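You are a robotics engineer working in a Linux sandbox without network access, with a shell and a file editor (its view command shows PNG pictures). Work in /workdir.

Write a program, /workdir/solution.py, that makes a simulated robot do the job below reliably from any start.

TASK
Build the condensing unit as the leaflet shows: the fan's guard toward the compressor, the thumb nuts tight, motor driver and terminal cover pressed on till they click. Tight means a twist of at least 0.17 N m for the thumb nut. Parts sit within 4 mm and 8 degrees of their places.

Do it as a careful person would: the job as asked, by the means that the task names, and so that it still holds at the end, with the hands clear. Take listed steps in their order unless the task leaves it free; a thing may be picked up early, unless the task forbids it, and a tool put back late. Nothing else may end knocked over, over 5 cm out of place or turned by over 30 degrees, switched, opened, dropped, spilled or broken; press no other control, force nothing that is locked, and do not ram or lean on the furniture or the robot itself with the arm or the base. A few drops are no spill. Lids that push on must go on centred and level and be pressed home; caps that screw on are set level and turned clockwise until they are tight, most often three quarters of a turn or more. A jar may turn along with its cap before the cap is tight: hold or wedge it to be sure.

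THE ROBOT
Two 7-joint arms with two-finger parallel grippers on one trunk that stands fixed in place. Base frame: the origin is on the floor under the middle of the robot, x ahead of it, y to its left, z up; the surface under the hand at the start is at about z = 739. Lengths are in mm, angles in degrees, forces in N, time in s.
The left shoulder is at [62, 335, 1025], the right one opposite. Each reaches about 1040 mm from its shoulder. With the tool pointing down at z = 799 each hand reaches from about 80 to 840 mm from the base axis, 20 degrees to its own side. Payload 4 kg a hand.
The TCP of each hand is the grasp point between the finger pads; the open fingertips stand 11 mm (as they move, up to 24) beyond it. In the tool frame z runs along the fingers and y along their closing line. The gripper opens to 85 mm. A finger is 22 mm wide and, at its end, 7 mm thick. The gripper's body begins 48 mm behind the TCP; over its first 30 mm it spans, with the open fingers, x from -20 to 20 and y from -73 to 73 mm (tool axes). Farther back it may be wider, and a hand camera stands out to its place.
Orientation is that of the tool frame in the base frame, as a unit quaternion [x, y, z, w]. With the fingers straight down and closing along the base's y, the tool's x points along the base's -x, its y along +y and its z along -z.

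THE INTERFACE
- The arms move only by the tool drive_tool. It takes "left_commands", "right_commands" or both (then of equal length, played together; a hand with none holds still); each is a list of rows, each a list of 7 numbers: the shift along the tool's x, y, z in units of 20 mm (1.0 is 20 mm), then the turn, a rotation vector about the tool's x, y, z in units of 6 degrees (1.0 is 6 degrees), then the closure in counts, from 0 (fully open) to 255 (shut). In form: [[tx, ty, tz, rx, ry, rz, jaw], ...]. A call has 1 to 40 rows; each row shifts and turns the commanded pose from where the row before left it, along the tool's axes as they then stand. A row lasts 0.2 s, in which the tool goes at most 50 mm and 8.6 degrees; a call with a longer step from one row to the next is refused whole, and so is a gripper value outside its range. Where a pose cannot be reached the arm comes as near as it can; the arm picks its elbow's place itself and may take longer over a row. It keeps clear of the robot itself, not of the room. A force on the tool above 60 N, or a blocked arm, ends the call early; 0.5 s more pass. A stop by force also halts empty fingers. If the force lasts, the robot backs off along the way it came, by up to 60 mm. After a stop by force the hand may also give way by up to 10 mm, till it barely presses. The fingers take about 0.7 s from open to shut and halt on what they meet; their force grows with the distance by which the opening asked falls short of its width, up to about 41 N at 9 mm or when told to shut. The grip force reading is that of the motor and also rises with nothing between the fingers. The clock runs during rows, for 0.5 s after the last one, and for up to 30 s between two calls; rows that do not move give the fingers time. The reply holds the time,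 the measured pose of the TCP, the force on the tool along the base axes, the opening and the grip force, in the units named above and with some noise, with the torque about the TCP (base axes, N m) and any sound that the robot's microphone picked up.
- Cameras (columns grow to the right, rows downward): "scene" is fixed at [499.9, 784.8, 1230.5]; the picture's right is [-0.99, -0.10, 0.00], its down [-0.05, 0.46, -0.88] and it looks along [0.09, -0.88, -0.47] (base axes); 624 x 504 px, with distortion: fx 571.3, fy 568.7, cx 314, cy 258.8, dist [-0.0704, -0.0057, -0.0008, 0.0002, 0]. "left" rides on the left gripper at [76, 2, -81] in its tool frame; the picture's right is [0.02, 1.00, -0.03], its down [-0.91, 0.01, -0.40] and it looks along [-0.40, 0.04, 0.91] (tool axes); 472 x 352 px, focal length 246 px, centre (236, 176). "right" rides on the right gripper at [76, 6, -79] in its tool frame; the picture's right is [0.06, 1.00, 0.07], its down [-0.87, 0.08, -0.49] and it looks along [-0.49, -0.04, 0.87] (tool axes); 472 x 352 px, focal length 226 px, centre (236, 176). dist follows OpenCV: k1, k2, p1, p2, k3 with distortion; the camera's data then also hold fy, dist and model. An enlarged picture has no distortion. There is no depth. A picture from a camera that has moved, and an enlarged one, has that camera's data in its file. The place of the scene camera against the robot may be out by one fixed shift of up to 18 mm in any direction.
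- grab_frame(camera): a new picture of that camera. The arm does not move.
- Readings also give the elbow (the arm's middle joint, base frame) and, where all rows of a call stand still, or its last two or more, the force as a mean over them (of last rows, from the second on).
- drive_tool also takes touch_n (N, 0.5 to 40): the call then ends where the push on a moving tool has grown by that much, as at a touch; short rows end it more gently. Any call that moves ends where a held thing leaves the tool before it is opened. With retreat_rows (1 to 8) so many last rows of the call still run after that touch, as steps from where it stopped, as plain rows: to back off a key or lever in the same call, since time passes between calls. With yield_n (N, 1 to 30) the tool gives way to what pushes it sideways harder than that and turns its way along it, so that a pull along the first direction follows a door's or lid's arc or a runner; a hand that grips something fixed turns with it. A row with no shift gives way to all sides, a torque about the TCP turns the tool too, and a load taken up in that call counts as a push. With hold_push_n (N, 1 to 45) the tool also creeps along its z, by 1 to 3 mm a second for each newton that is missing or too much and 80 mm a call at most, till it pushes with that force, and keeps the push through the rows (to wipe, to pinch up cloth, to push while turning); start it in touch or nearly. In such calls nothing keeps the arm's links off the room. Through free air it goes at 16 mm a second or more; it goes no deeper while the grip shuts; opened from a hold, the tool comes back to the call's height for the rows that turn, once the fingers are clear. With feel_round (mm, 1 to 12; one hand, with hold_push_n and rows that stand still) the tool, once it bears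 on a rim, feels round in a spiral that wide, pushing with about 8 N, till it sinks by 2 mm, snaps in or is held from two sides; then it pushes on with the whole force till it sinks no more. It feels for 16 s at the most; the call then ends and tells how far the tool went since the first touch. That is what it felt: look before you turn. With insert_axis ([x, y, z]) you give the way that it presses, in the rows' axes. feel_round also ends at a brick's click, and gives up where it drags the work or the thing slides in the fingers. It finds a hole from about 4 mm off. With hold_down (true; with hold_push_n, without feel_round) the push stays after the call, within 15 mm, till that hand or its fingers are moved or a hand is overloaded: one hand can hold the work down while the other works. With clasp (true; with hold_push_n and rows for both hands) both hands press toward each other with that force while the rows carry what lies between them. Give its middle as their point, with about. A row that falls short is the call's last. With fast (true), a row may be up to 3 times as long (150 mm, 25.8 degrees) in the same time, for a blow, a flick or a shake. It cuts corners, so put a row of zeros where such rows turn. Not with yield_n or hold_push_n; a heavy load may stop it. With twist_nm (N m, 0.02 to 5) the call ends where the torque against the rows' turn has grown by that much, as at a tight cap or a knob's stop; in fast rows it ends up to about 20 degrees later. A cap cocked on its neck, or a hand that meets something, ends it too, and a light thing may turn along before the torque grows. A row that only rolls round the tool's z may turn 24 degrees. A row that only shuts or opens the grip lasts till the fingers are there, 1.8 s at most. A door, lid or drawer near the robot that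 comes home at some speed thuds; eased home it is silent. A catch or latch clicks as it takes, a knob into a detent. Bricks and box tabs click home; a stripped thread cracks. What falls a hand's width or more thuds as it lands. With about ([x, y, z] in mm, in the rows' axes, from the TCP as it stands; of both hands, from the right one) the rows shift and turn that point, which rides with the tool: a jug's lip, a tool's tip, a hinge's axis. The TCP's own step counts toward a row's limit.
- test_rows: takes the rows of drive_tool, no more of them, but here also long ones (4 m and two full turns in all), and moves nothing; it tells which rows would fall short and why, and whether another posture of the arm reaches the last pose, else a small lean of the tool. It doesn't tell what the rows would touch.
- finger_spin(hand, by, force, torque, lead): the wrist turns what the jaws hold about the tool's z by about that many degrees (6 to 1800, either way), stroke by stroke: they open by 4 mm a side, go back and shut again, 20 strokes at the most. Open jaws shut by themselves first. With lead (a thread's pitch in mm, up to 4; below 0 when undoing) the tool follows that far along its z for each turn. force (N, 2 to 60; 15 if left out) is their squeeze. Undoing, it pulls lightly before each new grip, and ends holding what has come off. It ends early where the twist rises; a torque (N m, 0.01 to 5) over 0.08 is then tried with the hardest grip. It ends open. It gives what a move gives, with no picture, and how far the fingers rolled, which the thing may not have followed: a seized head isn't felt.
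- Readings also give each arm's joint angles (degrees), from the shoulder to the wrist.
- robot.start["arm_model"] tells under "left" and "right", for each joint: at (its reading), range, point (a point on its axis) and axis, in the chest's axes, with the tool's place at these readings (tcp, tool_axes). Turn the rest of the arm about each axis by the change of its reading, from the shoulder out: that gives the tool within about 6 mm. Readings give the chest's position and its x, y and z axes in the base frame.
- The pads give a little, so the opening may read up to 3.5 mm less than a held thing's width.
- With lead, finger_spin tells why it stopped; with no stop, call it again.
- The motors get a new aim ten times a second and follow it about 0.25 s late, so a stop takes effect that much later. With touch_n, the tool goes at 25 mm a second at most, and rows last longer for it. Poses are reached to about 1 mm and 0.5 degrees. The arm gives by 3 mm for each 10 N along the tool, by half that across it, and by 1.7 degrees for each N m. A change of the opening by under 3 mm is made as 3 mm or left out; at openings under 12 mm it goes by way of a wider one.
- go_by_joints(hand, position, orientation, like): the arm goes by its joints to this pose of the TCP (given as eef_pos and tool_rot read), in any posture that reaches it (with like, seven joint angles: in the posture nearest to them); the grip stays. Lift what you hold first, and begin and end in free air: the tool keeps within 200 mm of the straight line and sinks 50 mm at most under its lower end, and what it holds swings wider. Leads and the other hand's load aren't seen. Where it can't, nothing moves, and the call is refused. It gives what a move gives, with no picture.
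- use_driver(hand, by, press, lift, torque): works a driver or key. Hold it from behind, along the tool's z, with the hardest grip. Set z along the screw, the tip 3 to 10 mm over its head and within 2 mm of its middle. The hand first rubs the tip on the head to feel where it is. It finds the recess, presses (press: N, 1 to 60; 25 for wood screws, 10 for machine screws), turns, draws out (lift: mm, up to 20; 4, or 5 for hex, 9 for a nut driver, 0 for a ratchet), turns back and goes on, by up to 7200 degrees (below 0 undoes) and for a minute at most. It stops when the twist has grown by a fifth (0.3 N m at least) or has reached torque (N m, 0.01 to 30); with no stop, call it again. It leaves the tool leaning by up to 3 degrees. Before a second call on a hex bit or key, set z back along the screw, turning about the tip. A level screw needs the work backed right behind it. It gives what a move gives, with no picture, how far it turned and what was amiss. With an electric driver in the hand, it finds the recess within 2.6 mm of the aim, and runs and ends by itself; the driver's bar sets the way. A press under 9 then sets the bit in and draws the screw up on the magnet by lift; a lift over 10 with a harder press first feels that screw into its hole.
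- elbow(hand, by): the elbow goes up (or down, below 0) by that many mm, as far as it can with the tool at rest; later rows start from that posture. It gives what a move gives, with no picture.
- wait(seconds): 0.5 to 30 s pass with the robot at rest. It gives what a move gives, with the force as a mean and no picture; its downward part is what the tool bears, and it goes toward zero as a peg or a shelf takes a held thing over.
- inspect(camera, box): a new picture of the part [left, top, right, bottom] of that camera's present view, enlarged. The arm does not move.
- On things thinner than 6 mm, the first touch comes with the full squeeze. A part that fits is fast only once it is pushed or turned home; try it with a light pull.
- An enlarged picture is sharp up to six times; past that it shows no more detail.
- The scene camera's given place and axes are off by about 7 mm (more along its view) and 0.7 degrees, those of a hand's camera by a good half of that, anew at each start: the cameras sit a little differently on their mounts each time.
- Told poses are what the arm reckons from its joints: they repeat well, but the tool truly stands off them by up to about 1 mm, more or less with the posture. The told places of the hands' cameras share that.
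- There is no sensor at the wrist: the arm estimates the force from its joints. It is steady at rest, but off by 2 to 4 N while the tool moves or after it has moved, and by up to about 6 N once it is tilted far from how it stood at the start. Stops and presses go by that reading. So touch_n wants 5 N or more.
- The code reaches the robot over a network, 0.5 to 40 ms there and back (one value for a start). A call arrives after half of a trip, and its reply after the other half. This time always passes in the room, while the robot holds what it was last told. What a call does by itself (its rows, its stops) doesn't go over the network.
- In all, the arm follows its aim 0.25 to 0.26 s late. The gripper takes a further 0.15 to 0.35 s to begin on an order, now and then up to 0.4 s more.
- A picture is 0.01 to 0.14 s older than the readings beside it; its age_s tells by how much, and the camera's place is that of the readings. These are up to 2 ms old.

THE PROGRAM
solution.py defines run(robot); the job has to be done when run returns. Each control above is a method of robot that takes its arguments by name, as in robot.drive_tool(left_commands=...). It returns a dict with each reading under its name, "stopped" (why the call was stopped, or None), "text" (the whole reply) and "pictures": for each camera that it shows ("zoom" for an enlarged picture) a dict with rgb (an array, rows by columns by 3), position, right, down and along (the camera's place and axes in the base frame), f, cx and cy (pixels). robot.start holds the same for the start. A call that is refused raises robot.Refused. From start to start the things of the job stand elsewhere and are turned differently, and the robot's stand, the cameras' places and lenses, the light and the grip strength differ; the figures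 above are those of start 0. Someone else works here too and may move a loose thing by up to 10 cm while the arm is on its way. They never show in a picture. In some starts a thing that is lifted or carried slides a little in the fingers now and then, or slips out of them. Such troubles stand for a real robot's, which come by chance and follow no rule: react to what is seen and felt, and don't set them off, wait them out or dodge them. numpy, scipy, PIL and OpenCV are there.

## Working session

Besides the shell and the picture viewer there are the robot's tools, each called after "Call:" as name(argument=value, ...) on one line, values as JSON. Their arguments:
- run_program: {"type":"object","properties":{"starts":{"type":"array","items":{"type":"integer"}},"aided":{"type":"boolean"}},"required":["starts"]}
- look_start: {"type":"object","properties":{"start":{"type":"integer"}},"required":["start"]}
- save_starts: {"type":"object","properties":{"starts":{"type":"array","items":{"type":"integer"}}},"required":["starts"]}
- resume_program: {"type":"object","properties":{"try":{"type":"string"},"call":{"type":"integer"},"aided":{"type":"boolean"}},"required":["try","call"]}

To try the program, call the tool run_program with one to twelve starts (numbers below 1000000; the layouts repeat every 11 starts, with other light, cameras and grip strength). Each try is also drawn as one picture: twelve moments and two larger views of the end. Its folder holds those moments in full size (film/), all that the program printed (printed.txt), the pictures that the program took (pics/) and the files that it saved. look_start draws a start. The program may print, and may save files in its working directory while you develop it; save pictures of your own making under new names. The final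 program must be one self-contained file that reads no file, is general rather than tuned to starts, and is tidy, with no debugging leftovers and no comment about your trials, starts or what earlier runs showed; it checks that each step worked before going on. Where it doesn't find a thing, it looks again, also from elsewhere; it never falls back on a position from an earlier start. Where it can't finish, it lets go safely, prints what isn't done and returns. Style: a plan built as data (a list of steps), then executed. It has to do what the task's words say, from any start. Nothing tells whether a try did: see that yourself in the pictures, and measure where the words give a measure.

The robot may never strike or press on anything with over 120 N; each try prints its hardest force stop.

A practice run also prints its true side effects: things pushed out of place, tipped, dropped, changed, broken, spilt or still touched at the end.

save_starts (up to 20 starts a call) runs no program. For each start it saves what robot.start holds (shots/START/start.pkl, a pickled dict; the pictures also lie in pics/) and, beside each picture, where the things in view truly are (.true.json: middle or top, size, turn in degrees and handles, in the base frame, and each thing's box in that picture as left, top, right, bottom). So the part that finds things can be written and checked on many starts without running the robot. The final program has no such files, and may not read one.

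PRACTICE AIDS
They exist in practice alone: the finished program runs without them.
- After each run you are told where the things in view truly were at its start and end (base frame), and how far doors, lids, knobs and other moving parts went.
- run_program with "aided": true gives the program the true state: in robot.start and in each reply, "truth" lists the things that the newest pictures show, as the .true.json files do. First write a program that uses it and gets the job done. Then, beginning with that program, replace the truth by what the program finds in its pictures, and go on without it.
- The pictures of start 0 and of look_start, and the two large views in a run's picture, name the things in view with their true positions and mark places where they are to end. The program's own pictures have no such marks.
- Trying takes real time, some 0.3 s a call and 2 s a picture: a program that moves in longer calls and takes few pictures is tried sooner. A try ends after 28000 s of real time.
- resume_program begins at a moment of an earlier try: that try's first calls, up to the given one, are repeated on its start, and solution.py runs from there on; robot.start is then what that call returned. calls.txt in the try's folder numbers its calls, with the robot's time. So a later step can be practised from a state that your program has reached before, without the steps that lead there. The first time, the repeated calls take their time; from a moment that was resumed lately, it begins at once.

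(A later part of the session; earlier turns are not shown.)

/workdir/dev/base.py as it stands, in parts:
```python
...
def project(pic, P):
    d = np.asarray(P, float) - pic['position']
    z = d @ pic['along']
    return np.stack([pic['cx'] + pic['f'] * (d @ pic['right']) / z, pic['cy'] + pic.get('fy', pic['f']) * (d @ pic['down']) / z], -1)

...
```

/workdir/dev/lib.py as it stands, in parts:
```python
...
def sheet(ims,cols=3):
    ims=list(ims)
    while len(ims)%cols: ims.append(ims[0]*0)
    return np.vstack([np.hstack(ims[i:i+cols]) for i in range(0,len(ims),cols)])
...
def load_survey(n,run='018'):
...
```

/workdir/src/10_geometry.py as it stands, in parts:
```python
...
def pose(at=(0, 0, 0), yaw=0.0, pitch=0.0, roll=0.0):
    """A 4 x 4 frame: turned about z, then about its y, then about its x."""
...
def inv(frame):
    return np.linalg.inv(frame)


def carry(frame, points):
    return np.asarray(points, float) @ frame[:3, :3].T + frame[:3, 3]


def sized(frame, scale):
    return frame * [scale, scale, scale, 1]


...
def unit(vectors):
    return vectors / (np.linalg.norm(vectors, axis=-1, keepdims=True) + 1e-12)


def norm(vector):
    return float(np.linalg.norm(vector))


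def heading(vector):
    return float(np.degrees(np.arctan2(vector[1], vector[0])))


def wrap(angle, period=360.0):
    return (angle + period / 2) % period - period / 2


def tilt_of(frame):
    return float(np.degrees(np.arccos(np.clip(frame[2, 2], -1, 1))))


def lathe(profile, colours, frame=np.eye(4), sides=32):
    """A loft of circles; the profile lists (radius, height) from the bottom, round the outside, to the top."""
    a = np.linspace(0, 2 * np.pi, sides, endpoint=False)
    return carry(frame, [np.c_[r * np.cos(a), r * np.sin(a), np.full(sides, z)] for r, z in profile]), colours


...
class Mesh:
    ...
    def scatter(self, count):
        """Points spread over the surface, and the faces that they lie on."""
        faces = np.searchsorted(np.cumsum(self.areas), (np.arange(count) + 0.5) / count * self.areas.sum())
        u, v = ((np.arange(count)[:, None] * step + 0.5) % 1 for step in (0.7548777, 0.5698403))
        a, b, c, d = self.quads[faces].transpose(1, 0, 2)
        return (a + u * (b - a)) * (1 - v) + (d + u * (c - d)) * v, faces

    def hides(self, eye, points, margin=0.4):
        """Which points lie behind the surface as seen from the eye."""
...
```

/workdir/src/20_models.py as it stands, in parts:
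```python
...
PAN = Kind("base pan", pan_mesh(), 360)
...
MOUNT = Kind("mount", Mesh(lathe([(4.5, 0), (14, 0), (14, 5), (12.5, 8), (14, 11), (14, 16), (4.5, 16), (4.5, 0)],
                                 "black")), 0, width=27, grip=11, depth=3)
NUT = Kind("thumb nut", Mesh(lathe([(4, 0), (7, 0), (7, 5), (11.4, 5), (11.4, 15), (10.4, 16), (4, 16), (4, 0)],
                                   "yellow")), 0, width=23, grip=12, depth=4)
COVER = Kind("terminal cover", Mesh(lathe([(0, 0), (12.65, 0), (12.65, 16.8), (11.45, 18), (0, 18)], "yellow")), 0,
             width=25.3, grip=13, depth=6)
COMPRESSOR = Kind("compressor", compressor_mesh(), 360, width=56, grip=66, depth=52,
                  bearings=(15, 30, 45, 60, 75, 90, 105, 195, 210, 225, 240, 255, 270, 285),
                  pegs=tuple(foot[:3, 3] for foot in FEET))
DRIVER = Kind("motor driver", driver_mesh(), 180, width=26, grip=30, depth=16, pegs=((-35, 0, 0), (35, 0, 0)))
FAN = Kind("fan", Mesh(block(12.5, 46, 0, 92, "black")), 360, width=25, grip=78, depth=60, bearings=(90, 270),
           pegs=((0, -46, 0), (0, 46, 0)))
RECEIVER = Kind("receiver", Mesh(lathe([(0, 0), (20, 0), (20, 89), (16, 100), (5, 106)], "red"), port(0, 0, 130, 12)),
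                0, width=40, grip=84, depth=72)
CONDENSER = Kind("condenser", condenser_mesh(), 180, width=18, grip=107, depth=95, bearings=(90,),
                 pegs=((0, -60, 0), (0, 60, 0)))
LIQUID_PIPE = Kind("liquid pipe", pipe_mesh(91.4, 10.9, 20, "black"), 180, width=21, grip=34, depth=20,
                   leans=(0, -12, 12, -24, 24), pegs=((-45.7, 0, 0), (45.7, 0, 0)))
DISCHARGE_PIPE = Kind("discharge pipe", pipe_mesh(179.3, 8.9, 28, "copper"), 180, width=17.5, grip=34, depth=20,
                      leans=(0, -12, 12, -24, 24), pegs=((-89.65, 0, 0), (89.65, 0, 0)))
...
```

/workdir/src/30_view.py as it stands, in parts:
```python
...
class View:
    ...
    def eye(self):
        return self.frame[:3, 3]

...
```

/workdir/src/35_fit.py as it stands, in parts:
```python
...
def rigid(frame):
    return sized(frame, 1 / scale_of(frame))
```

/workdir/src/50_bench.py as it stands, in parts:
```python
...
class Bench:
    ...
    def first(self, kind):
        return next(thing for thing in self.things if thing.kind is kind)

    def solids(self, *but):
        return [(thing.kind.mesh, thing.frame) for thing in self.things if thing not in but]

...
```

View /workdir/view/s.png

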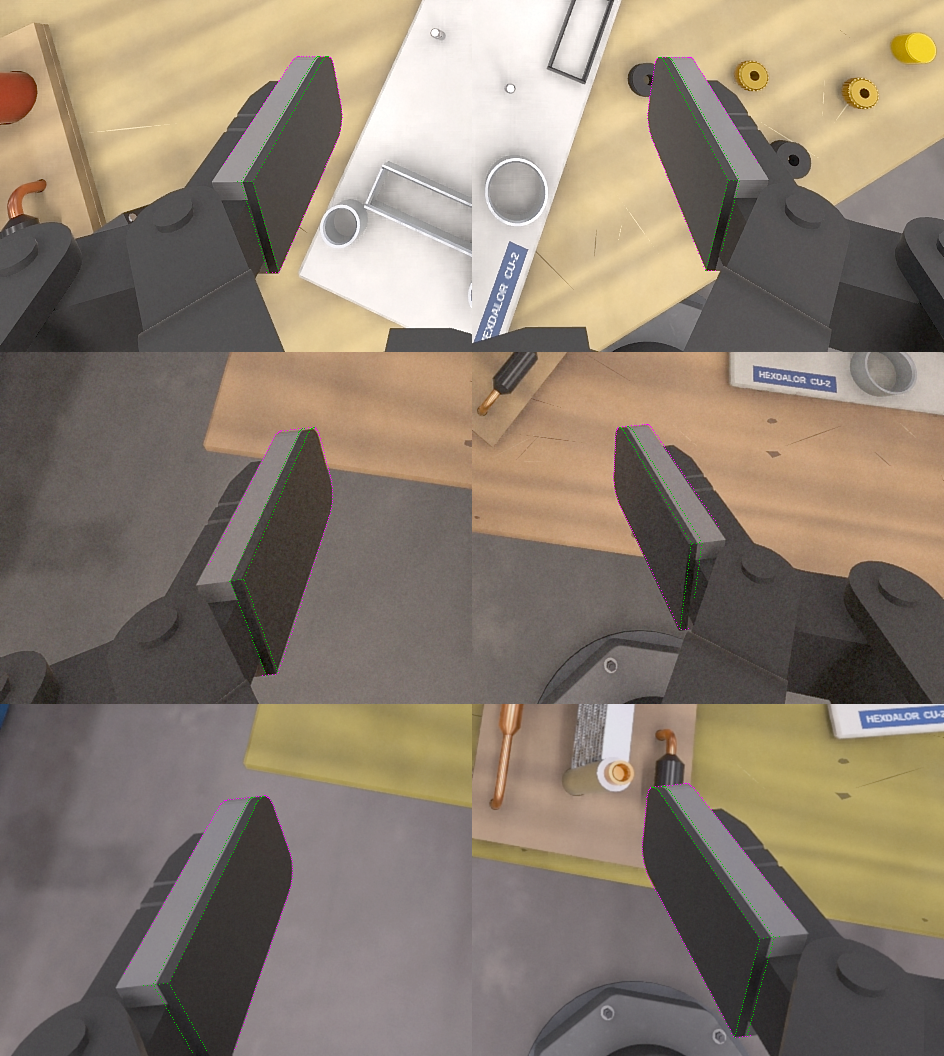

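```bash
cd /workdir && cat > src/37_colour.py <<'EOF'


# ---------------------------------------------------------------- searching by colour

TINTS = {"black": 0, "white": 1, "grey": 1, "red": 2, "blue": 3, "yellow": 4, "copper": 4, "wood": 5}


def ramp(values, low, high):
    return np.clip((values - low) / (high - low), 0, 1)


def unhidden(view):
    """Which pixels the fingers leave free."""
    mask = np.ones(view.rgb.shape[:2], np.uint8)
    for mesh, frame in view.covers:
        for quad in view.project(carry(frame, mesh.quads)):
            cv2.fillConvexPoly(mask, np.rint(quad).astype(np.int32), 0)
    return cv2.erode(mask, np.ones((7, 7), np.uint8)) > 0


def tints(view, level):
    """How well each pixel fits each of the TINTS, judged against the wood of the bench; last, whether it counts."""
    hue, saturation, value = cv2.split(cv2.cvtColor(view.rgb / 255, cv2.COLOR_RGB2HSV))
    free = unhidden(view)
    wood = free & (hue < 75) & (saturation > 0.2) & (value > 0.35)
    light, depth = (np.median(x[wood]) for x in (value, saturation)) if wood.mean() > 0.02 else (0.8, 0.4)
    black = ramp(value / light, 0.7, 0.5) * ramp(saturation * value / (depth * light), 0.5, 0.3)
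    white = ramp(saturation / depth, 0.75, 0.5) * ramp(value / light, 0.45, 0.65)
    red = ramp(np.abs(wrap(hue)), 22, 14) * ramp(saturation, 0.5, 0.65) * (1 - black)
    blue = ramp(np.abs(hue - 222), 40, 25) * ramp(saturation, 0.25, 0.45)
    window = int(60 * view.f / (view.eye[2] - level)) | 1
    ground = cv2.medianBlur(view.rgb.astype(np.uint8), min(window, 99))
    odd = ramp(np.linalg.norm(view.rgb - ground, axis=2) / (255 * light), 0.08, 0.25)
    wood = 1 - np.max([black, white, red, blue, odd], 0)
    return (np.array([black, white, red, blue, odd * (1 - np.max([black, blue], 0)), wood, free]) * free).astype("f4")


class ColourMap:
    """The colours that several views show in layers over the bench."""
    CELL, LAYER, LAYERS, RIM = 5.0, 12.0, 13, 48

    def __init__(self, views, level, low, high):
        self.level, self.low = level, np.asarray(low, float)
        x, y = np.meshgrid(*(np.arange(a, b, self.CELL) for a, b in zip(low, high)), indexing="ij")
        sums = np.zeros((7, self.LAYERS, *x.shape), "f4")
        for view in views:
            maps = tints(view, level)
            for layer in range(self.LAYERS):
                points = np.stack([x, y, np.full_like(x, level + layer * self.LAYER)], 2)
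                pixels = view.project(points).astype("f4")
                weight = unit(view.eye - points)[..., 2] ** 3
                sums[:, layer] += [weight * cv2.remap(one, pixels, None, cv2.INTER_LINEAR) for one in maps]
        self.shape = x.shape
        self.shares = np.pad(sums[:6] / (sums[6] + 0.02), [(0, 0)] * 2 + [(self.RIM, self.RIM)] * 2)

    def probes(self, kind, stance):
        """What a standing part would show: points, their tints and their weights."""
        mesh = kind.mesh
        points, faces = mesh.scatter(1500)
        weights = np.maximum(0.25 + mesh.normals[faces] @ rigid(stance)[2, :3], 0)
        points, colours = carry(stance, points), np.array([TINTS[name] for name in mesh.colours[faces]])
        probes = []
        for colour in set(colours):
            share = weights * (colours == colour) / weights.sum()
            picks = np.searchsorted(np.cumsum(share), (np.arange(24) + 0.5) / 24 * share.sum())
            probes += [(points[k], colour, share.sum() ** 0.5) for k in picks]
        total = sum(weight for _, _, weight in probes)
        for way in lathe([(1, 0)], "", sides=16)[0][0]:
            probes.append((points[(points @ way).argmax()] * (1, 1, 0) + 11 * way, TINTS["wood"], total / 24))
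        return probes

    def candidates(self, kind, stance, count):
        """The frames in which a part's colours fit best, as (score, frame), the best first."""
        points, colours, weights = (np.array(column) for column in zip(*self.probes(kind, stance)))
        radius = np.linalg.norm(points[:, :2], axis=1).max()
        period = 360 if tilt_of(rigid(stance)) % 180 > 1 else kind.period
        yaws = np.arange(0, period or 1, np.clip(1200 / radius, 8, 30))
        scores = np.zeros((len(yaws), *self.shape), "f4")
        for score, yaw in zip(scores, yaws):
            cells = np.rint(carry(pose(yaw=yaw), points) / (self.CELL, self.CELL, self.LAYER)).astype(int)
            for (i, j, k), colour, weight in zip(cells, colours, (weights / weights.sum()).astype("f4")):
                layer = self.shares[colour, min(k, self.LAYERS - 1), self.RIM + i:, self.RIM + j:]
                score += weight * layer[:self.shape[0], :self.shape[1]]
        best, found = scores.max(0), []
        for _ in range(count):
            i, j = np.unravel_index(best.argmax(), self.shape)
            at = (*self.low + self.CELL * np.array([i, j]), self.level)
            found.append((best[i, j], pose(at, yaws[scores[:, i, j].argmax()]) @ stance))
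            cv2.circle(best, (int(j), int(i)), int(max(radius / 2, 20) / self.CELL), 0, -1)
        return found
EOF
cat > dev/t.py <<'EOF'
exec(open('dev/lib.py').read())
for n in range(11):
    b,wide,zoom=load_survey(n); t0=time.time()
    M=ColourMap(wide,b.level,(150,-1050),(1100,1050)); t1=time.time()
    out=[]
    for k in (PAN,COMPRESSOR,FAN,RECEIVER,CONDENSER,DRIVER,LIQUID_PIPE,DISCHARGE_PIPE,MOUNT,COVER,NUT):
        T=[t for t in b.things if t.kind is k]
        C=M.candidates(k,sized(pose((0,0,T[0].at[2]-b.level)),b.scale),30)
        bigger=b.things and [t for t in b.things if t.kind in (PAN,COMPRESSOR,FAN,RECEIVER,CONDENSER,DRIVER,LIQUID_PIPE,DISCHARGE_PIPE,MOUNT,COVER,NUT)[:len(out)]]
        if bigger:
            tree=cKDTree(np.concatenate([t.points for t in bigger])[:,:2]); C=[c for c in C if tree.query(c[1][:2,3])[0]>10]
        r=[]; idx=[]
        for t in T:
            d=[norm(c[1][:2,3]-t.at[:2]) for c in C]; i=int(np.argmin(d)); idx.append(i)
            r.append(f"{i}:{C[i][0]*100:.0f}/{d[i]:.0f}"+(f"/{wrap(heading(C[i][1][:,0])-heading(t.frame[:,0]),k.period):.0f}" if k.period else ''))
        out.append(k.name.split()[-1 if 'pipe' not in k.name else 0][:4]+' '+','.join(r)+f" ({max(c[0] for i,c in enumerate(C) if i not in idx)*100:.0f})")
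    print(n,' | '.join(out),f'{t1-t0:.1f} {time.time()-t1:.1f}')
EOF
time python3 dev/t.py
```

```text
0 pan 0:83/8/-136 (75) | comp 0:74/2/-3 (58) | fan 0:78/6/-175 (71) | rece 0:56/5 (51) | cond 16:65/270/-26 (75) | driv 1:58/4/3 (61) | liqu 5:56/8/-53 (57) | disc 8:68/4/2 (76) | moun 1:77/2,0:80/1,2:75/4 (65) | cove 0:88/2 (85) | nut 3:81/6,2:82/3,0:84/1 (82) 0.8 0.3
1 pan 0:82/29/15 (78) | comp 0:76/3/-1 (64) | fan 0:79/4/4 (77) | rece 0:53/2 (50) | cond 15:64/4/-1 (77) | driv 25:50/7/87 (57) | liqu 0:65/4/-1 (62) | disc 15:64/22/35 (84) | moun 0:82/1,2:75/3,1:81/1 (73) | cove 0:82/3 (81) | nut 0:83/1,2:78/9,1:82/4 (77) 0.8 0.3
2 pan 0:84/8/10 (76) | comp 0:76/2/0 (59) | fan 0:80/2/180 (67) | rece 0:57/2 (49) | cond 20:64/248/5 (78) | driv 15:53/148/87 (60) | liqu 10:54/8/-53 (64) | disc 18:62/4/1 (87) | moun 0:84/2,1:82/4,2:80/3 (64) | cove 1:88/5 (89) | nut 1:86/2,2:83/2,0:91/3 (77) 0.8 0.3
3 pan 0:83/14/-128 (77) | comp 0:72/6/3 (65) | fan 0:81/1/-3 (77) | rece 0:57/4 (51) | cond 18:65/450/30 (79) | driv 6:56/3/17 (62) | liqu 0:64/0/-1 (62) | disc 10:67/33/11 (83) | moun 1:78/2,0:81/2,2:75/1 (73) | cove 3:84/4 (92) | nut 1:91/2,2:90/1,0:93/1 (79) 0.8 0.3
4 pan 0:82/21/16 (76) | comp 0:73/5/-3 (63) | fan 3:75/7/-5 (76) | rece 0:65/4 (48) | cond 14:60/30/-3 (71) | driv 12:48/10/64 (54) | liqu 0:63/6/1 (61) | disc 9:69/4/0 (81) | moun 2:80/1,0:82/2,1:80/1 (73) | cove 3:80/1 (84) | nut 0:89/4,1:89/4,2:88/4 (73) 0.8 0.3
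5 pan 0:79/25/71 (75) | comp 0:73/6/8 (61) | fan 0:77/3/-1 (75) | rece 0:64/1 (51) | cond 19:63/501/-8 (76) | driv 2:56/7/9 (57) | liqu 0:62/3/-7 (59) | disc 18:62/5/-6 (84) | moun 1:80/1,0:84/2,2:80/1 (74) | cove 0:88/1 (87) | nut 1:88/4,0:89/3,2:80/8 (79) 0.8 0.3
6 pan 0:83/14/-137 (77) | comp 0:73/10/-2 (59) | fan 3:73/5/-179 (73) | rece 0:58/2 (51) | cond 18:65/17/2 (76) | driv 0:58/4/4 (57) | liqu 1:56/9/-58 (57) | disc 9:67/34/-27 (85) | moun 2:77/2,1:79/3,0:80/7 (76) | cove 0:87/3 (85) | nut 2:82/6,0:90/1,1:85/7 (79) 0.7 0.3
7 pan 0:81/17/-133 (73) | comp 0:64/8/-13 (55) | fan 0:68/5/4 (65) | rece 0:56/3 (52) | cond 10:55/25/-20 (70) | driv 4:53/6/38 (55) | liqu 2:63/4/3 (66) | disc 13:76/39/-4 (86) | moun 1:75/1,0:78/3,2:73/2 (71) | cove 1:79/2 (81) | nut 0:88/3,2:84/4,1:86/1 (83) 0.7 0.3
8 pan 0:82/12/-146 (75) | comp 0:73/3/6 (63) | fan 0:78/4/179 (76) | rece 0:64/5 (52) | cond 18:62/371/-67 (75) | driv 6:53/10/15 (57) | liqu 0:63/4/-1 (60) | disc 2:74/30/-1 (76) | moun 1:81/5,2:80/5,0:82/2 (70) | cove 2:85/6 (87) | nut 0:86/2,1:85/4,2:84/5 (72) 0.7 0.3
9 pan 1:75/29/-67 (81) | comp 0:75/0/-5 (63) | fan 0:79/3/-173 (74) | rece 0:65/4 (56) | cond 6:66/16/4 (75) | driv 3:53/10/23 (59) | liqu 0:77/3/2 (67) | disc 4:71/26/-80 (79) | moun 1:81/2,2:75/3,0:82/1 (71) | cove 2:86/3 (87) | nut 2:85/1,1:88/1,0:90/1 (75) 0.7 0.3
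10 pan 0:82/0/35 (75) | comp 0:71/5/4 (61) | fan 1:74/4/-175 (74) | rece 0:56/3 (48) | cond 8:69/536/67 (81) | driv 0:59/4/10 (55) | liqu 3:57/8/4 (65) | disc 14:66/36/-2 (80) | moun 0:81/2,1:75/4,2:75/4 (72) | cove 2:84/4 (91) | nut 2:91/6,1:91/1,0:92/4 (76) 0.8 0.3
real	0m12.798s
user	0m12.359s
sys	0m0.460s
```

```bash
cd /workdir && cat > dev/t2.py <<'EOF'
exec(open('dev/lib.py').read())
ims=[]
pal=np.array([(0,0,0),(255,255,255),(0,0,255),(255,0,0),(0,255,255),(60,130,60)],np.float32)
for n,i in ((2,2),(4,2),(7,1),(10,2),(1,4),(8,4)):
    b,wide,zoom=load_survey(n); v=wide[i]
    t=tints(v,b.level)
    im=np.einsum('cyx,ck->yxk',t[:6],pal)/(t[:6].sum(0)[...,None]+1e-3)
    ims.append(np.vstack([v.rgb[:270,:,::-1],im[:270]]).astype(np.uint8))
cv2.imwrite('view/s.png',sheet(ims,3))
EOF
python3 dev/t2.py
```

```text
(no output)
```

View /workdir/view/s.png

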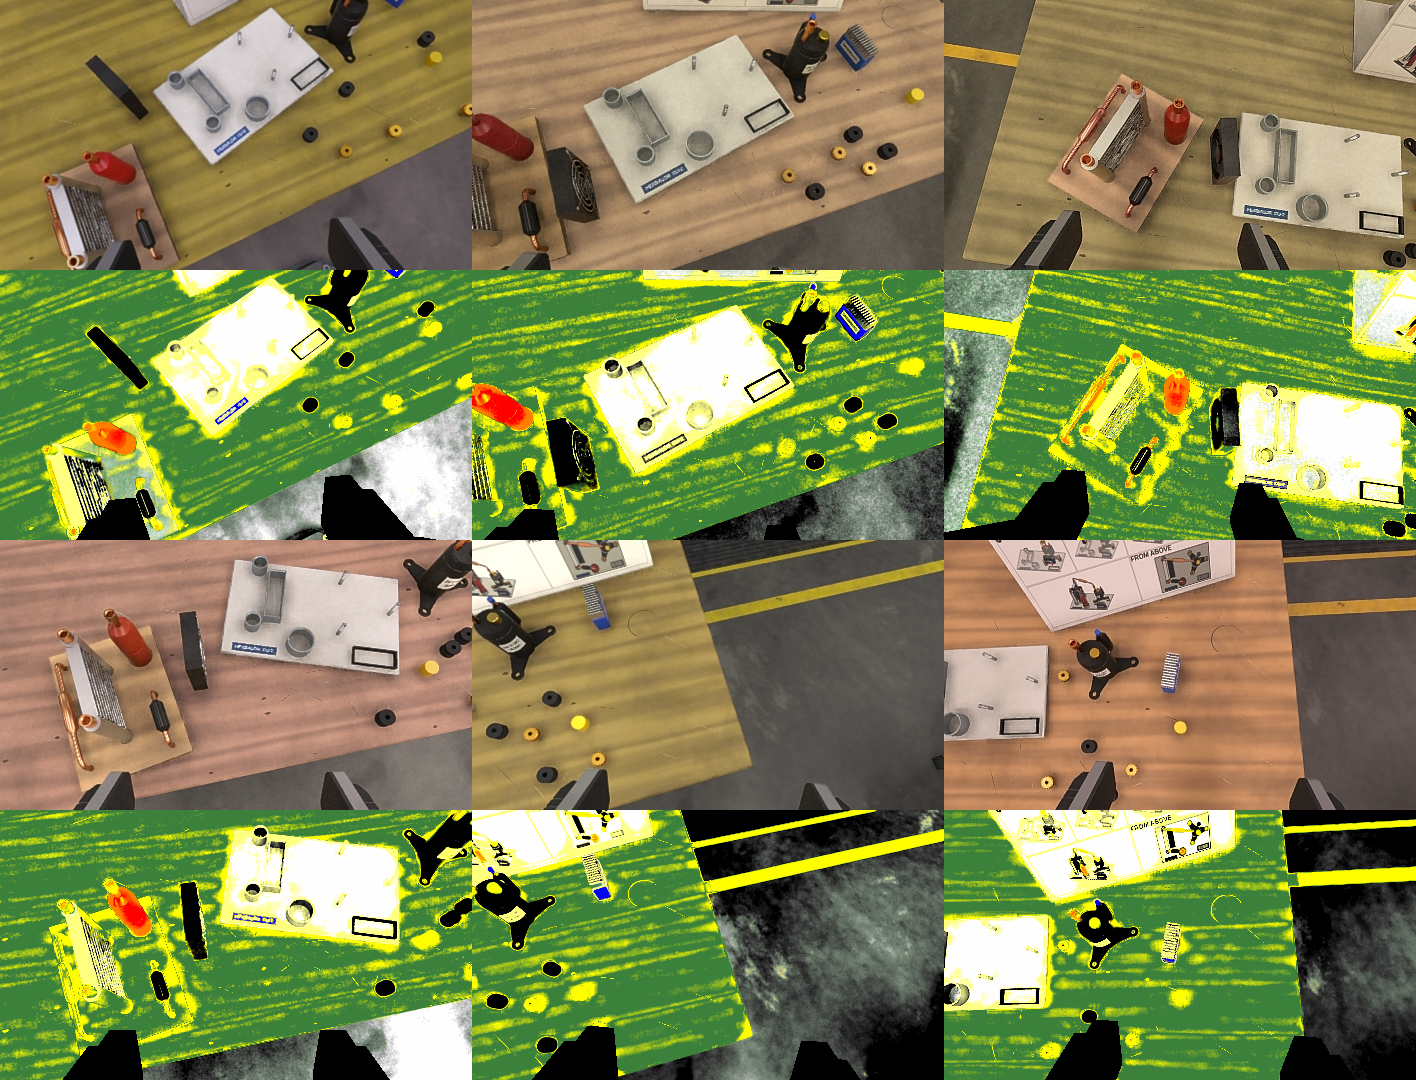

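```bash
cd /workdir && cat > src/37_colour.py <<'EOF'


# ---------------------------------------------------------------- searching by colour

TINTS = {"black": 0, "white": 1, "grey": 1, "red": 2, "blue": 3, "yellow": 4, "copper": 4, "wood": 5}


def ramp(values, low, high):
    return np.clip((values - low) / (high - low), 0, 1)


def covered(view, solids):
    """The pixels that lie on or beside these solids."""
    mask = np.zeros(view.rgb.shape[:2], np.uint8)
    for mesh, frame in solids:
        for quad in view.project(carry(frame, mesh.quads)):
            cv2.fillConvexPoly(mask, np.rint(quad).astype(np.int32), 1)
    return cv2.dilate(mask, np.ones((5, 5), np.uint8)) > 0


def tints(view, level):
    """How well each pixel fits each of the TINTS, judged against the wood of the bench; last, whether it counts."""
    rgb = cv2.GaussianBlur(view.rgb, (0, 0), 0.6)
    hue, saturation, value = cv2.split(cv2.cvtColor(rgb / 255, cv2.COLOR_RGB2HSV))
    free = ~covered(view, view.covers)
    wood = free & (hue < 75) & (saturation > 0.2) & (value > 0.35)
    light, depth = (np.median(x[wood]) for x in (value, saturation)) if wood.mean() > 0.02 else (0.8, 0.4)
    black = ramp(value / light, 0.7, 0.5) * ramp(saturation * value / (depth * light), 0.5, 0.3)
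    white = ramp(saturation / depth, 0.7, 0.45) * ramp(value / light, 0.5, 0.8)
    red = ramp(np.abs(wrap(hue)), 22, 14) * ramp(saturation, 0.5, 0.65) * (1 - black)
    blue = ramp(np.abs(hue - 225), 45, 30) * ramp(saturation, 0.15, 0.35)
    window = int(60 * view.f / (view.eye[2] - level)) | 1
    ratios = np.log((rgb + 20) / (cv2.medianBlur(view.rgb.astype(np.uint8), min(window, 99)) + 20.0))
    odd = ramp(np.maximum(np.ptp(ratios, axis=2), ratios.mean(2)), 0.1, 0.25) * (1 - np.maximum(black, blue))
    wood = ramp(saturation / depth, 0.35, 0.6) * (1 - np.max([black, red, blue], 0))
    return (np.dstack([black, white, red, blue, odd, wood * (1 - 0.4 * odd), free]) * free[..., None]).astype("f4")


class ColourMap:
    """The colours that several views show in layers over the bench, without the things that are known."""
    CELL, LAYER, RIM = 5.0, 10.0, 48

    def __init__(self, views, level, low, high):
        self.views, self.level, self.low = views, level, np.asarray(low, float)
        self.x, self.y = np.meshgrid(*(np.arange(a, b, self.CELL) for a, b in zip(low, high)), indexing="ij")
        self.maps = [tints(view, level) for view in views]
        self.layers = {}

    def blank(self, solids):
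        for view, maps in zip(self.views, self.maps):
            maps[covered(view, solids) & (maps[..., 6] > 0)] = (0, 0, 0, 0, 0, 0.7, 0.3)
        self.layers = {}

    def layer(self, k):
        """Each tint as a mean over the views; wood, which shows that a place is empty, as their most."""
        if k not in self.layers:
            points = np.dstack([self.x, self.y, np.full_like(self.x, self.level + k * self.LAYER)])
            sums, wood = 0, 0
            for view, maps in zip(self.views, self.maps):
                seen = cv2.remap(maps, view.project(points).astype("f4"), None, cv2.INTER_LINEAR)
                sums = sums + seen * unit(view.eye - points)[..., 2:].astype("f4") ** 3
                wood = np.maximum(wood, seen[..., 5])
            shares = np.dstack([sums[..., :5] / (sums[..., 6:] + 0.02), wood]).transpose(2, 0, 1)
            self.layers[k] = np.pad(shares, [(0, 0), (self.RIM, self.RIM), (self.RIM, self.RIM)])
        return self.layers[k]

    def mean(self, tint, points):
        """For each cell, the mean of a tint over points that are given from that cell."""
        rows, columns = self.x.shape
        cells = np.rint(points / (self.CELL, self.CELL, self.LAYER)).astype(int) + (self.RIM, self.RIM, 0)
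        return sum(self.layer(k)[tint, i:i + rows, j:j + columns] for i, j, k in cells) / len(cells)

    @staticmethod
    def probes(mesh, stance):
        """What a part shows from above, as (tint, points, weight); last the wood round it."""
        points, faces = mesh.scatter(1500)
        eyes = carry(inv(stance), [(0, 0, 500), (250, 0, 500), (-250, 0, 500), (0, 250, 500), (0, -250, 500)])
        weights = sum(np.maximum(mesh.normals[faces] @ unit(eye), 0) * ~mesh.hides(eye, points) for eye in eyes)
        points, colours = carry(stance, points), np.array([TINTS[name] for name in mesh.colours[faces]])
        probes, steps = [], (np.arange(24) + 0.5) / 24
        for tint in set(colours[weights > 0]):
            shares = np.cumsum(weights * (colours == tint)) / weights.sum()
            probes.append((tint, points[np.searchsorted(shares, steps * shares[-1])], shares[-1] ** 0.7))
        wider = (points[:, None, :2] + lathe([(9, 0)], "", sides=8)[0][0, :, :2]).reshape(-1, 2)
        hull = cv2.convexHull(wider.astype("f4"))[:, 0]
        hull = np.r_[hull, hull[:1]]
        along = np.r_[0, np.cumsum(np.linalg.norm(np.diff(hull, axis=0), axis=1))]
        rim = [np.interp(steps * along[-1], along, column) for column in hull.T]
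        return probes + [(TINTS["wood"], np.c_[rim[0], rim[1], np.full(24, points[:, 2].mean())], 1.5)]

    def candidates(self, kind, stance, count):
        """The frames in which a part's colours fit best, as (score, frame), the best first."""
        probes = self.probes(kind.mesh, stance)
        radius = np.linalg.norm(probes[-1][1][:, :2], axis=1).max()
        period = kind.period if abs(rigid(stance)[2, 2]) > 0.99 else 360
        yaws = np.arange(0, period or 1, np.clip(900 // radius, 6, 30))
        scores = np.ones((len(yaws), *self.x.shape), "f4")
        for (score, yaw), (tint, points, weight) in itertools.product(zip(scores, yaws), probes):
            score *= (0.1 + 0.9 * self.mean(tint, carry(pose(yaw=yaw), points))) ** np.float32(weight)
        best, found = scores.max(0), []
        for _ in range(count):
            i, j = np.unravel_index(best.argmax(), best.shape)
            at = (self.x[i, j], self.y[i, j], self.level)
            found.append((best[i, j], pose(at, yaws[scores[:, i, j].argmax()]) @ stance))
            cv2.circle(best, (int(j), int(i)), int(max(radius / 3, 20) / self.CELL), 0, -1)
        return found
EOF
cat > dev/t.py <<'EOF'
exec(open('dev/lib.py').read())
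for n in range(11):
    b,wide,zoom=load_survey(n); t0=time.time()
    M=ColourMap(wide,b.level,(150,-1050),(1100,1050)); t1=time.time()
    out=[]
    for k in (PAN,COMPRESSOR,RECEIVER,FAN,CONDENSER,DRIVER,LIQUID_PIPE,DISCHARGE_PIPE,MOUNT,COVER,NUT):
        T=[t for t in b.things if t.kind is k]
        C=M.candidates(k,sized(pose((0,0,T[0].at[2]-b.level)),1 if k is PAN else b.scale),20)
        M.blank([(k.mesh,t.frame) for t in T])
        r=[]; idx=[]
        for t in T:
            d=[norm(c[1][:2,3]-t.at[:2]) for c in C]; i=int(np.argmin(d)); idx.append(i)
            r.append(f"{i}:{C[i][0]*100:.0f}/{d[i]:.0f}"+(f"/{wrap(heading(C[i][1][:,0])-heading(t.frame[:,0]),k.period):.0f}" if k.period else ''))
        out.append(k.name.split()[-1 if 'pipe' not in k.name else 0][:4]+' '+','.join(r)+f" ({max(c[0] for i,c in enumerate(C) if i not in idx)*100:.0f})")
    print(n,' '.join(out),f'{time.time()-t0:.1f}')
EOF
time python3 dev/t.py
```

```text
0 pan 0:81/9/-4 (54) comp 0:63/2/0 (51) rece 0:62/1 (32) fan 0:63/1/-0 (55) cond 3:41/8/8 (45) driv 0:53/4/-8 (36) liqu 0:57/1/-2 (36) disc 1:61/1/2 (62) moun 1:77/2,0:79/1,2:73/6 (54) cove 0:90/2 (78) nut 2:69/4,0:79/3,1:71/1 (63) 2.9
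1 pan 0:83/1/1 (52) comp 0:69/2/-1 (54) rece 0:55/9 (34) fan 0:66/3/-170 (59) cond 0:54/4/-1 (50) driv 0:38/5/6 (32) liqu 0:50/5/1 (38) disc 1:53/12/-3 (54) moun 2:82/1,1:85/2,0:87/1 (54) cove 0:97/2 (83) nut 1:91/1,0:92/1,2:90/3 (58) 2.9
2 pan 0:86/3/-2 (53) comp 0:74/4/-2 (47) rece 0:55/2 (32) fan 0:79/2/-172 (72) cond 2:41/8/4 (41) driv 0:36/3/5 (26) liqu 0:71/4/2 (37) disc 0:68/1/-3 (58) moun 0:87/2,2:83/4,1:85/2 (39) cove 0:91/2 (86) nut 2:83/2,0:89/2,1:88/3 (66) 2.8
3 pan 0:84/10/-4 (48) comp 0:67/6/-5 (55) rece 0:55/4 (36) fan 0:74/1/-179 (61) cond 1:45/5/5 (48) driv 0:39/4/4 (28) liqu 0:59/0/-9 (40) disc 0:87/3/2 (72) moun 2:79/2,1:79/3,0:82/1 (52) cove 0:94/1 (90) nut 2:93/2,0:98/1,1:95/1 (48) 2.6
4 pan 0:76/4/2 (56) comp 0:66/2/-0 (52) rece 0:67/4 (42) fan 2:56/6/-175 (58) cond 0:58/6/-1 (47) driv 0:30/4/-10 (26) liqu 0:63/4/1 (38) disc 0:67/2/1 (56) moun 2:80/1,1:83/2,0:84/6 (46) cove 0:93/1 (83) nut 0:88/3,2:83/4,1:85/2 (54) 2.7
5 pan 0:85/3/-1 (58) comp 0:67/4/-8 (54) rece 0:71/1 (37) fan 0:73/5/-171 (61) cond 6:38/11/-8 (41) driv 0:47/1/-3 (33) liqu 0:61/2/-7 (36) disc 0:56/1/2 (47) moun 0:85/1,1:85/3,2:81/1 (50) cove 0:89/1 (86) nut 1:94/1,2:93/2,0:94/3 (44) 2.9
6 pan 0:79/0/1 (54) comp 0:66/4/-3 (45) rece 0:57/2 (37) fan 0:78/0/179 (66) cond 1:50/9/2 (53) driv 0:51/1/-14 (35) liqu 0:55/4/4 (36) disc 0:62/3/0 (49) moun 0:78/2,2:76/3,1:78/3 (52) cove 0:92/3 (84) nut 0:95/1,1:86/1,2:83/2 (68) 2.7
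7 pan 0:68/18/-1 (62) comp 0:65/2/-6 (46) rece 2:38/10 (51) fan 2:64/7/179 (70) cond 2:38/7/-5 (41) driv 0:48/4/8 (35) liqu 0:54/4/3 (34) disc 6:68/6/3 (76) moun 2:78/1,0:85/4,1:81/2 (63) cove 0:96/2 (83) nut 2:87/3,0:89/2,1:88/1 (78) 2.9
8 pan 0:82/9/-2 (53) comp 0:68/3/0 (45) rece 0:63/2 (37) fan 0:59/8/-170 (53) cond 0:55/5/0 (51) driv 0:51/4/-5 (31) liqu 0:58/4/-1 (35) disc 0:57/8/-1 (54) moun 1:85/2,2:79/3,0:85/3 (48) cove 0:92/2 (83) nut 2:81/3,0:87/4,1:85/5 (52) 3.0
9 pan 0:66/6/1 (51) comp 0:69/0/-3 (47) rece 0:55/11 (42) fan 0:90/6/0 (71) cond 18:31/483/38 (44) driv 0:26/8/11 (24) liqu 0:62/3/-7 (39) disc 3:38/16/3 (58) moun 1:88/3,2:81/6,0:89/1 (41) cove 0:93/3 (81) nut 2:88/1,1:90/1,0:95/1 (59) 3.0
10 pan 1:53/36/177 (53) comp 0:74/5/-2 (50) rece 0:51/4 (34) fan 0:75/4/-178 (65) cond 3:40/7/4 (44) driv 0:51/1/-7 (37) liqu 0:59/3/-11 (42) disc 0:63/1/0 (51) moun 1:87/3,2:82/3,0:87/1 (42) cove 0:97/4 (89) nut 1:93/4,0:95/1,2:91/4 (59) 2.8
real	0m32.241s
user	0m39.467s
sys	0m0.217s
```

```bash
cd /workdir && ls -la src dev runs | head -120 && wc -l src/*.py dev/*.py && cat dev/build.sh
```

```text
dev:
total 176
drwxr-xr-x  2 agent agent  4096 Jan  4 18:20 .
drwxr-xr-x 10 agent agent  4096 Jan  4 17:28 ..
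-rw-r--r--  1 agent agent   457 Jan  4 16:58 C0.pkl
-rw-r--r--  1 agent agent 14276 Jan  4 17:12 ba.pkl
-rw-r--r--  1 agent agent  4813 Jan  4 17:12 ba.py
-rw-r--r--  1 agent agent  5119 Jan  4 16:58 base.py
-rwxr-xr-x  1 agent agent   223 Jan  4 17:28 build.sh
-rw-r--r--  1 agent agent  1384 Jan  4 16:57 cal0.py
-rw-r--r--  1 agent agent   457 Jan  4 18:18 cal_018_0.pkl
-rw-r--r--  1 agent agent   457 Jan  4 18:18 cal_018_1.pkl
-rw-r--r--  1 agent agent   457 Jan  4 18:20 cal_018_10.pkl
-rw-r--r--  1 agent agent   457 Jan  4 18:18 cal_018_2.pkl
-rw-r--r--  1 agent agent   457 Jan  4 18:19 cal_018_3.pkl
-rw-r--r--  1 agent agent   457 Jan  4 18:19 cal_018_4.pkl
-rw-r--r--  1 agent agent   457 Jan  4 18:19 cal_018_5.pkl
-rw-r--r--  1 agent agent   457 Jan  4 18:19 cal_018_6.pkl
-rw-r--r--  1 agent agent   457 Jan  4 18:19 cal_018_7.pkl
-rw-r--r--  1 agent agent   457 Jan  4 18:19 cal_018_8.pkl
-rw-r--r--  1 agent agent   457 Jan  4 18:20 cal_018_9.pkl
-rw-r--r--  1 agent agent  3243 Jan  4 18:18 lib.py
-rw-r--r--  1 agent agent   535 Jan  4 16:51 mosaic.py
-rw-r--r--  1 agent agent  9052 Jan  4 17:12 pmodels.py
-rw-r--r--  1 agent agent   195 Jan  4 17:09 reset.py
-rw-r--r--  1 agent agent  3356 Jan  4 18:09 seed.py
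-rw-r--r--  1 agent agent   551 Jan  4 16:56 sheet.py
-rw-r--r--  1 agent agent   504 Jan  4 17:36 snaps.py
-rw-r--r--  1 agent agent   266 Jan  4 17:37 st.py
-rw-r--r--  1 agent agent  4608 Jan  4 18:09 state.py
-rw-r--r--  1 agent agent  1049 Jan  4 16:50 survey.py
-rw-r--r--  1 agent agent   958 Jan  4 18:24 t.py
-rw-r--r--  1 agent agent   433 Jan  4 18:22 t2.py
-rw-r--r--  1 agent agent   325 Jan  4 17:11 t3.py
-rw-r--r--  1 agent agent  1213 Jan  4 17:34 x1.py
-rw-r--r--  1 agent agent  2045 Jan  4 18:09 x2.py
-rw-r--r--  1 agent agent  1223 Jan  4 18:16 x3.py
-rw-r--r--  1 agent agent   667 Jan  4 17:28 x_cal.py

runs:
total 116
drwxr-xr-x 29 agent agent 4096 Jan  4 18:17 .
drwxr-xr-x 10 agent agent 4096 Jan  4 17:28 ..
drwxr-xr-x  3 agent agent 4096 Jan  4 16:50 002_start1
drwxr-xr-x  4 agent agent 4096 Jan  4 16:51 003_start0
drwxr-xr-x  4 agent agent 4096 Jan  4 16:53 004_start0
drwxr-xr-x  4 agent agent 4096 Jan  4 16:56 005_start0
drwxr-xr-x  4 agent agent 4096 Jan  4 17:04 006_start0
drwxr-xr-x  4 agent agent 4096 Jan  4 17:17 007_start0
drwxr-xr-x  4 agent agent 4096 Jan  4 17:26 009_start0
drwxr-xr-x  5 agent agent 4096 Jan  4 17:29 010_start0
drwxr-xr-x  5 agent agent 4096 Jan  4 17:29 010_start9
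drwxr-xr-x  5 agent agent 4096 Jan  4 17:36 011_start0
drwxr-xr-x  5 agent agent 4096 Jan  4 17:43 012_start0
drwxr-xr-x  5 agent agent 4096 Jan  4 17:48 013_start0
drwxr-xr-x  5 agent agent 4096 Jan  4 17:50 014_start0
drwxr-xr-x  5 agent agent 4096 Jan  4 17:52 015_start0
drwxr-xr-x  4 agent agent 4096 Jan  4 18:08 016_start0
drwxr-xr-x  5 agent agent 4096 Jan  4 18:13 017_start0
drwxr-xr-x  4 agent agent 4096 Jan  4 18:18 018_start0
drwxr-xr-x  4 agent agent 4096 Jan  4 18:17 018_start1
drwxr-xr-x  4 agent agent 4096 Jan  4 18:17 018_start10
drwxr-xr-x  4 agent agent 4096 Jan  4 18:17 018_start2
drwxr-xr-x  4 agent agent 4096 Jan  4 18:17 018_start3
drwxr-xr-x  4 agent agent 4096 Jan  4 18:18 018_start4
drwxr-xr-x  4 agent agent 4096 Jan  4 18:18 018_start5
drwxr-xr-x  4 agent agent 4096 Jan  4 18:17 018_start6
drwxr-xr-x  4 agent agent 4096 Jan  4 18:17 018_start7
drwxr-xr-x  4 agent agent 4096 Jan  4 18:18 018_start8
drwxr-xr-x  4 agent agent 4096 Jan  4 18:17 018_start9

src:
total 80
drwxr-xr-x  2 agent agent 4096 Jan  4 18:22 .
drwxr-xr-x 10 agent agent 4096 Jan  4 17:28 ..
-rw-r--r--  1 agent agent  707 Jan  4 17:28 00_head.py
-rw-r--r--  1 agent agent 2136 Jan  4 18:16 01_dev.py
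-rw-r--r--  1 agent agent 7379 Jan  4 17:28 10_geometry.py
-rw-r--r--  1 agent agent 8402 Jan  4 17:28 20_models.py
-rw-r--r--  1 agent agent 5300 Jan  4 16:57 30_view.py
-rw-r--r--  1 agent agent 3538 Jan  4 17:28 35_fit.py
-rw-r--r--  1 agent agent 6126 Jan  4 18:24 37_colour.py
-rw-r--r--  1 agent agent 8770 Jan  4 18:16 40_arm.py
-rw-r--r--  1 agent agent 5119 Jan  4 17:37 50_bench.py
-rw-r--r--  1 agent agent 2842 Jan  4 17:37 60_grips.py
   20 src/00_head.py
   25 src/01_dev.py
  167 src/10_geometry.py
  160 src/20_models.py
  100 src/30_view.py
   72 src/35_fit.py
  106 src/37_colour.py
  169 src/40_arm.py
  112 src/50_bench.py
   63 src/60_grips.py
   84 dev/ba.py
  108 dev/base.py
   26 dev/cal0.py
   57 dev/lib.py
   12 dev/mosaic.py
  123 dev/pmodels.py
    6 dev/reset.py
   64 dev/seed.py
   12 dev/sheet.py
   10 dev/snaps.py
    3 dev/st.py
    3 dev/state.py
   19 dev/survey.py
   15 dev/t.py
    9 dev/t2.py
    8 dev/t3.py
   27 dev/x1.py
   32 dev/x2.py
   23 dev/x3.py
   16 dev/x_cal.py
 1651 total
#!/bin/bash
# build.sh [final] [extra file]
cd /workdir
if [ "$1" = final ]; then cat src/*.py | grep -v '# DEV$' > solution.py; else cat src/*.py $1 > solution.py; fi
python3 -m py_compile solution.py && wc -l solution.py
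```

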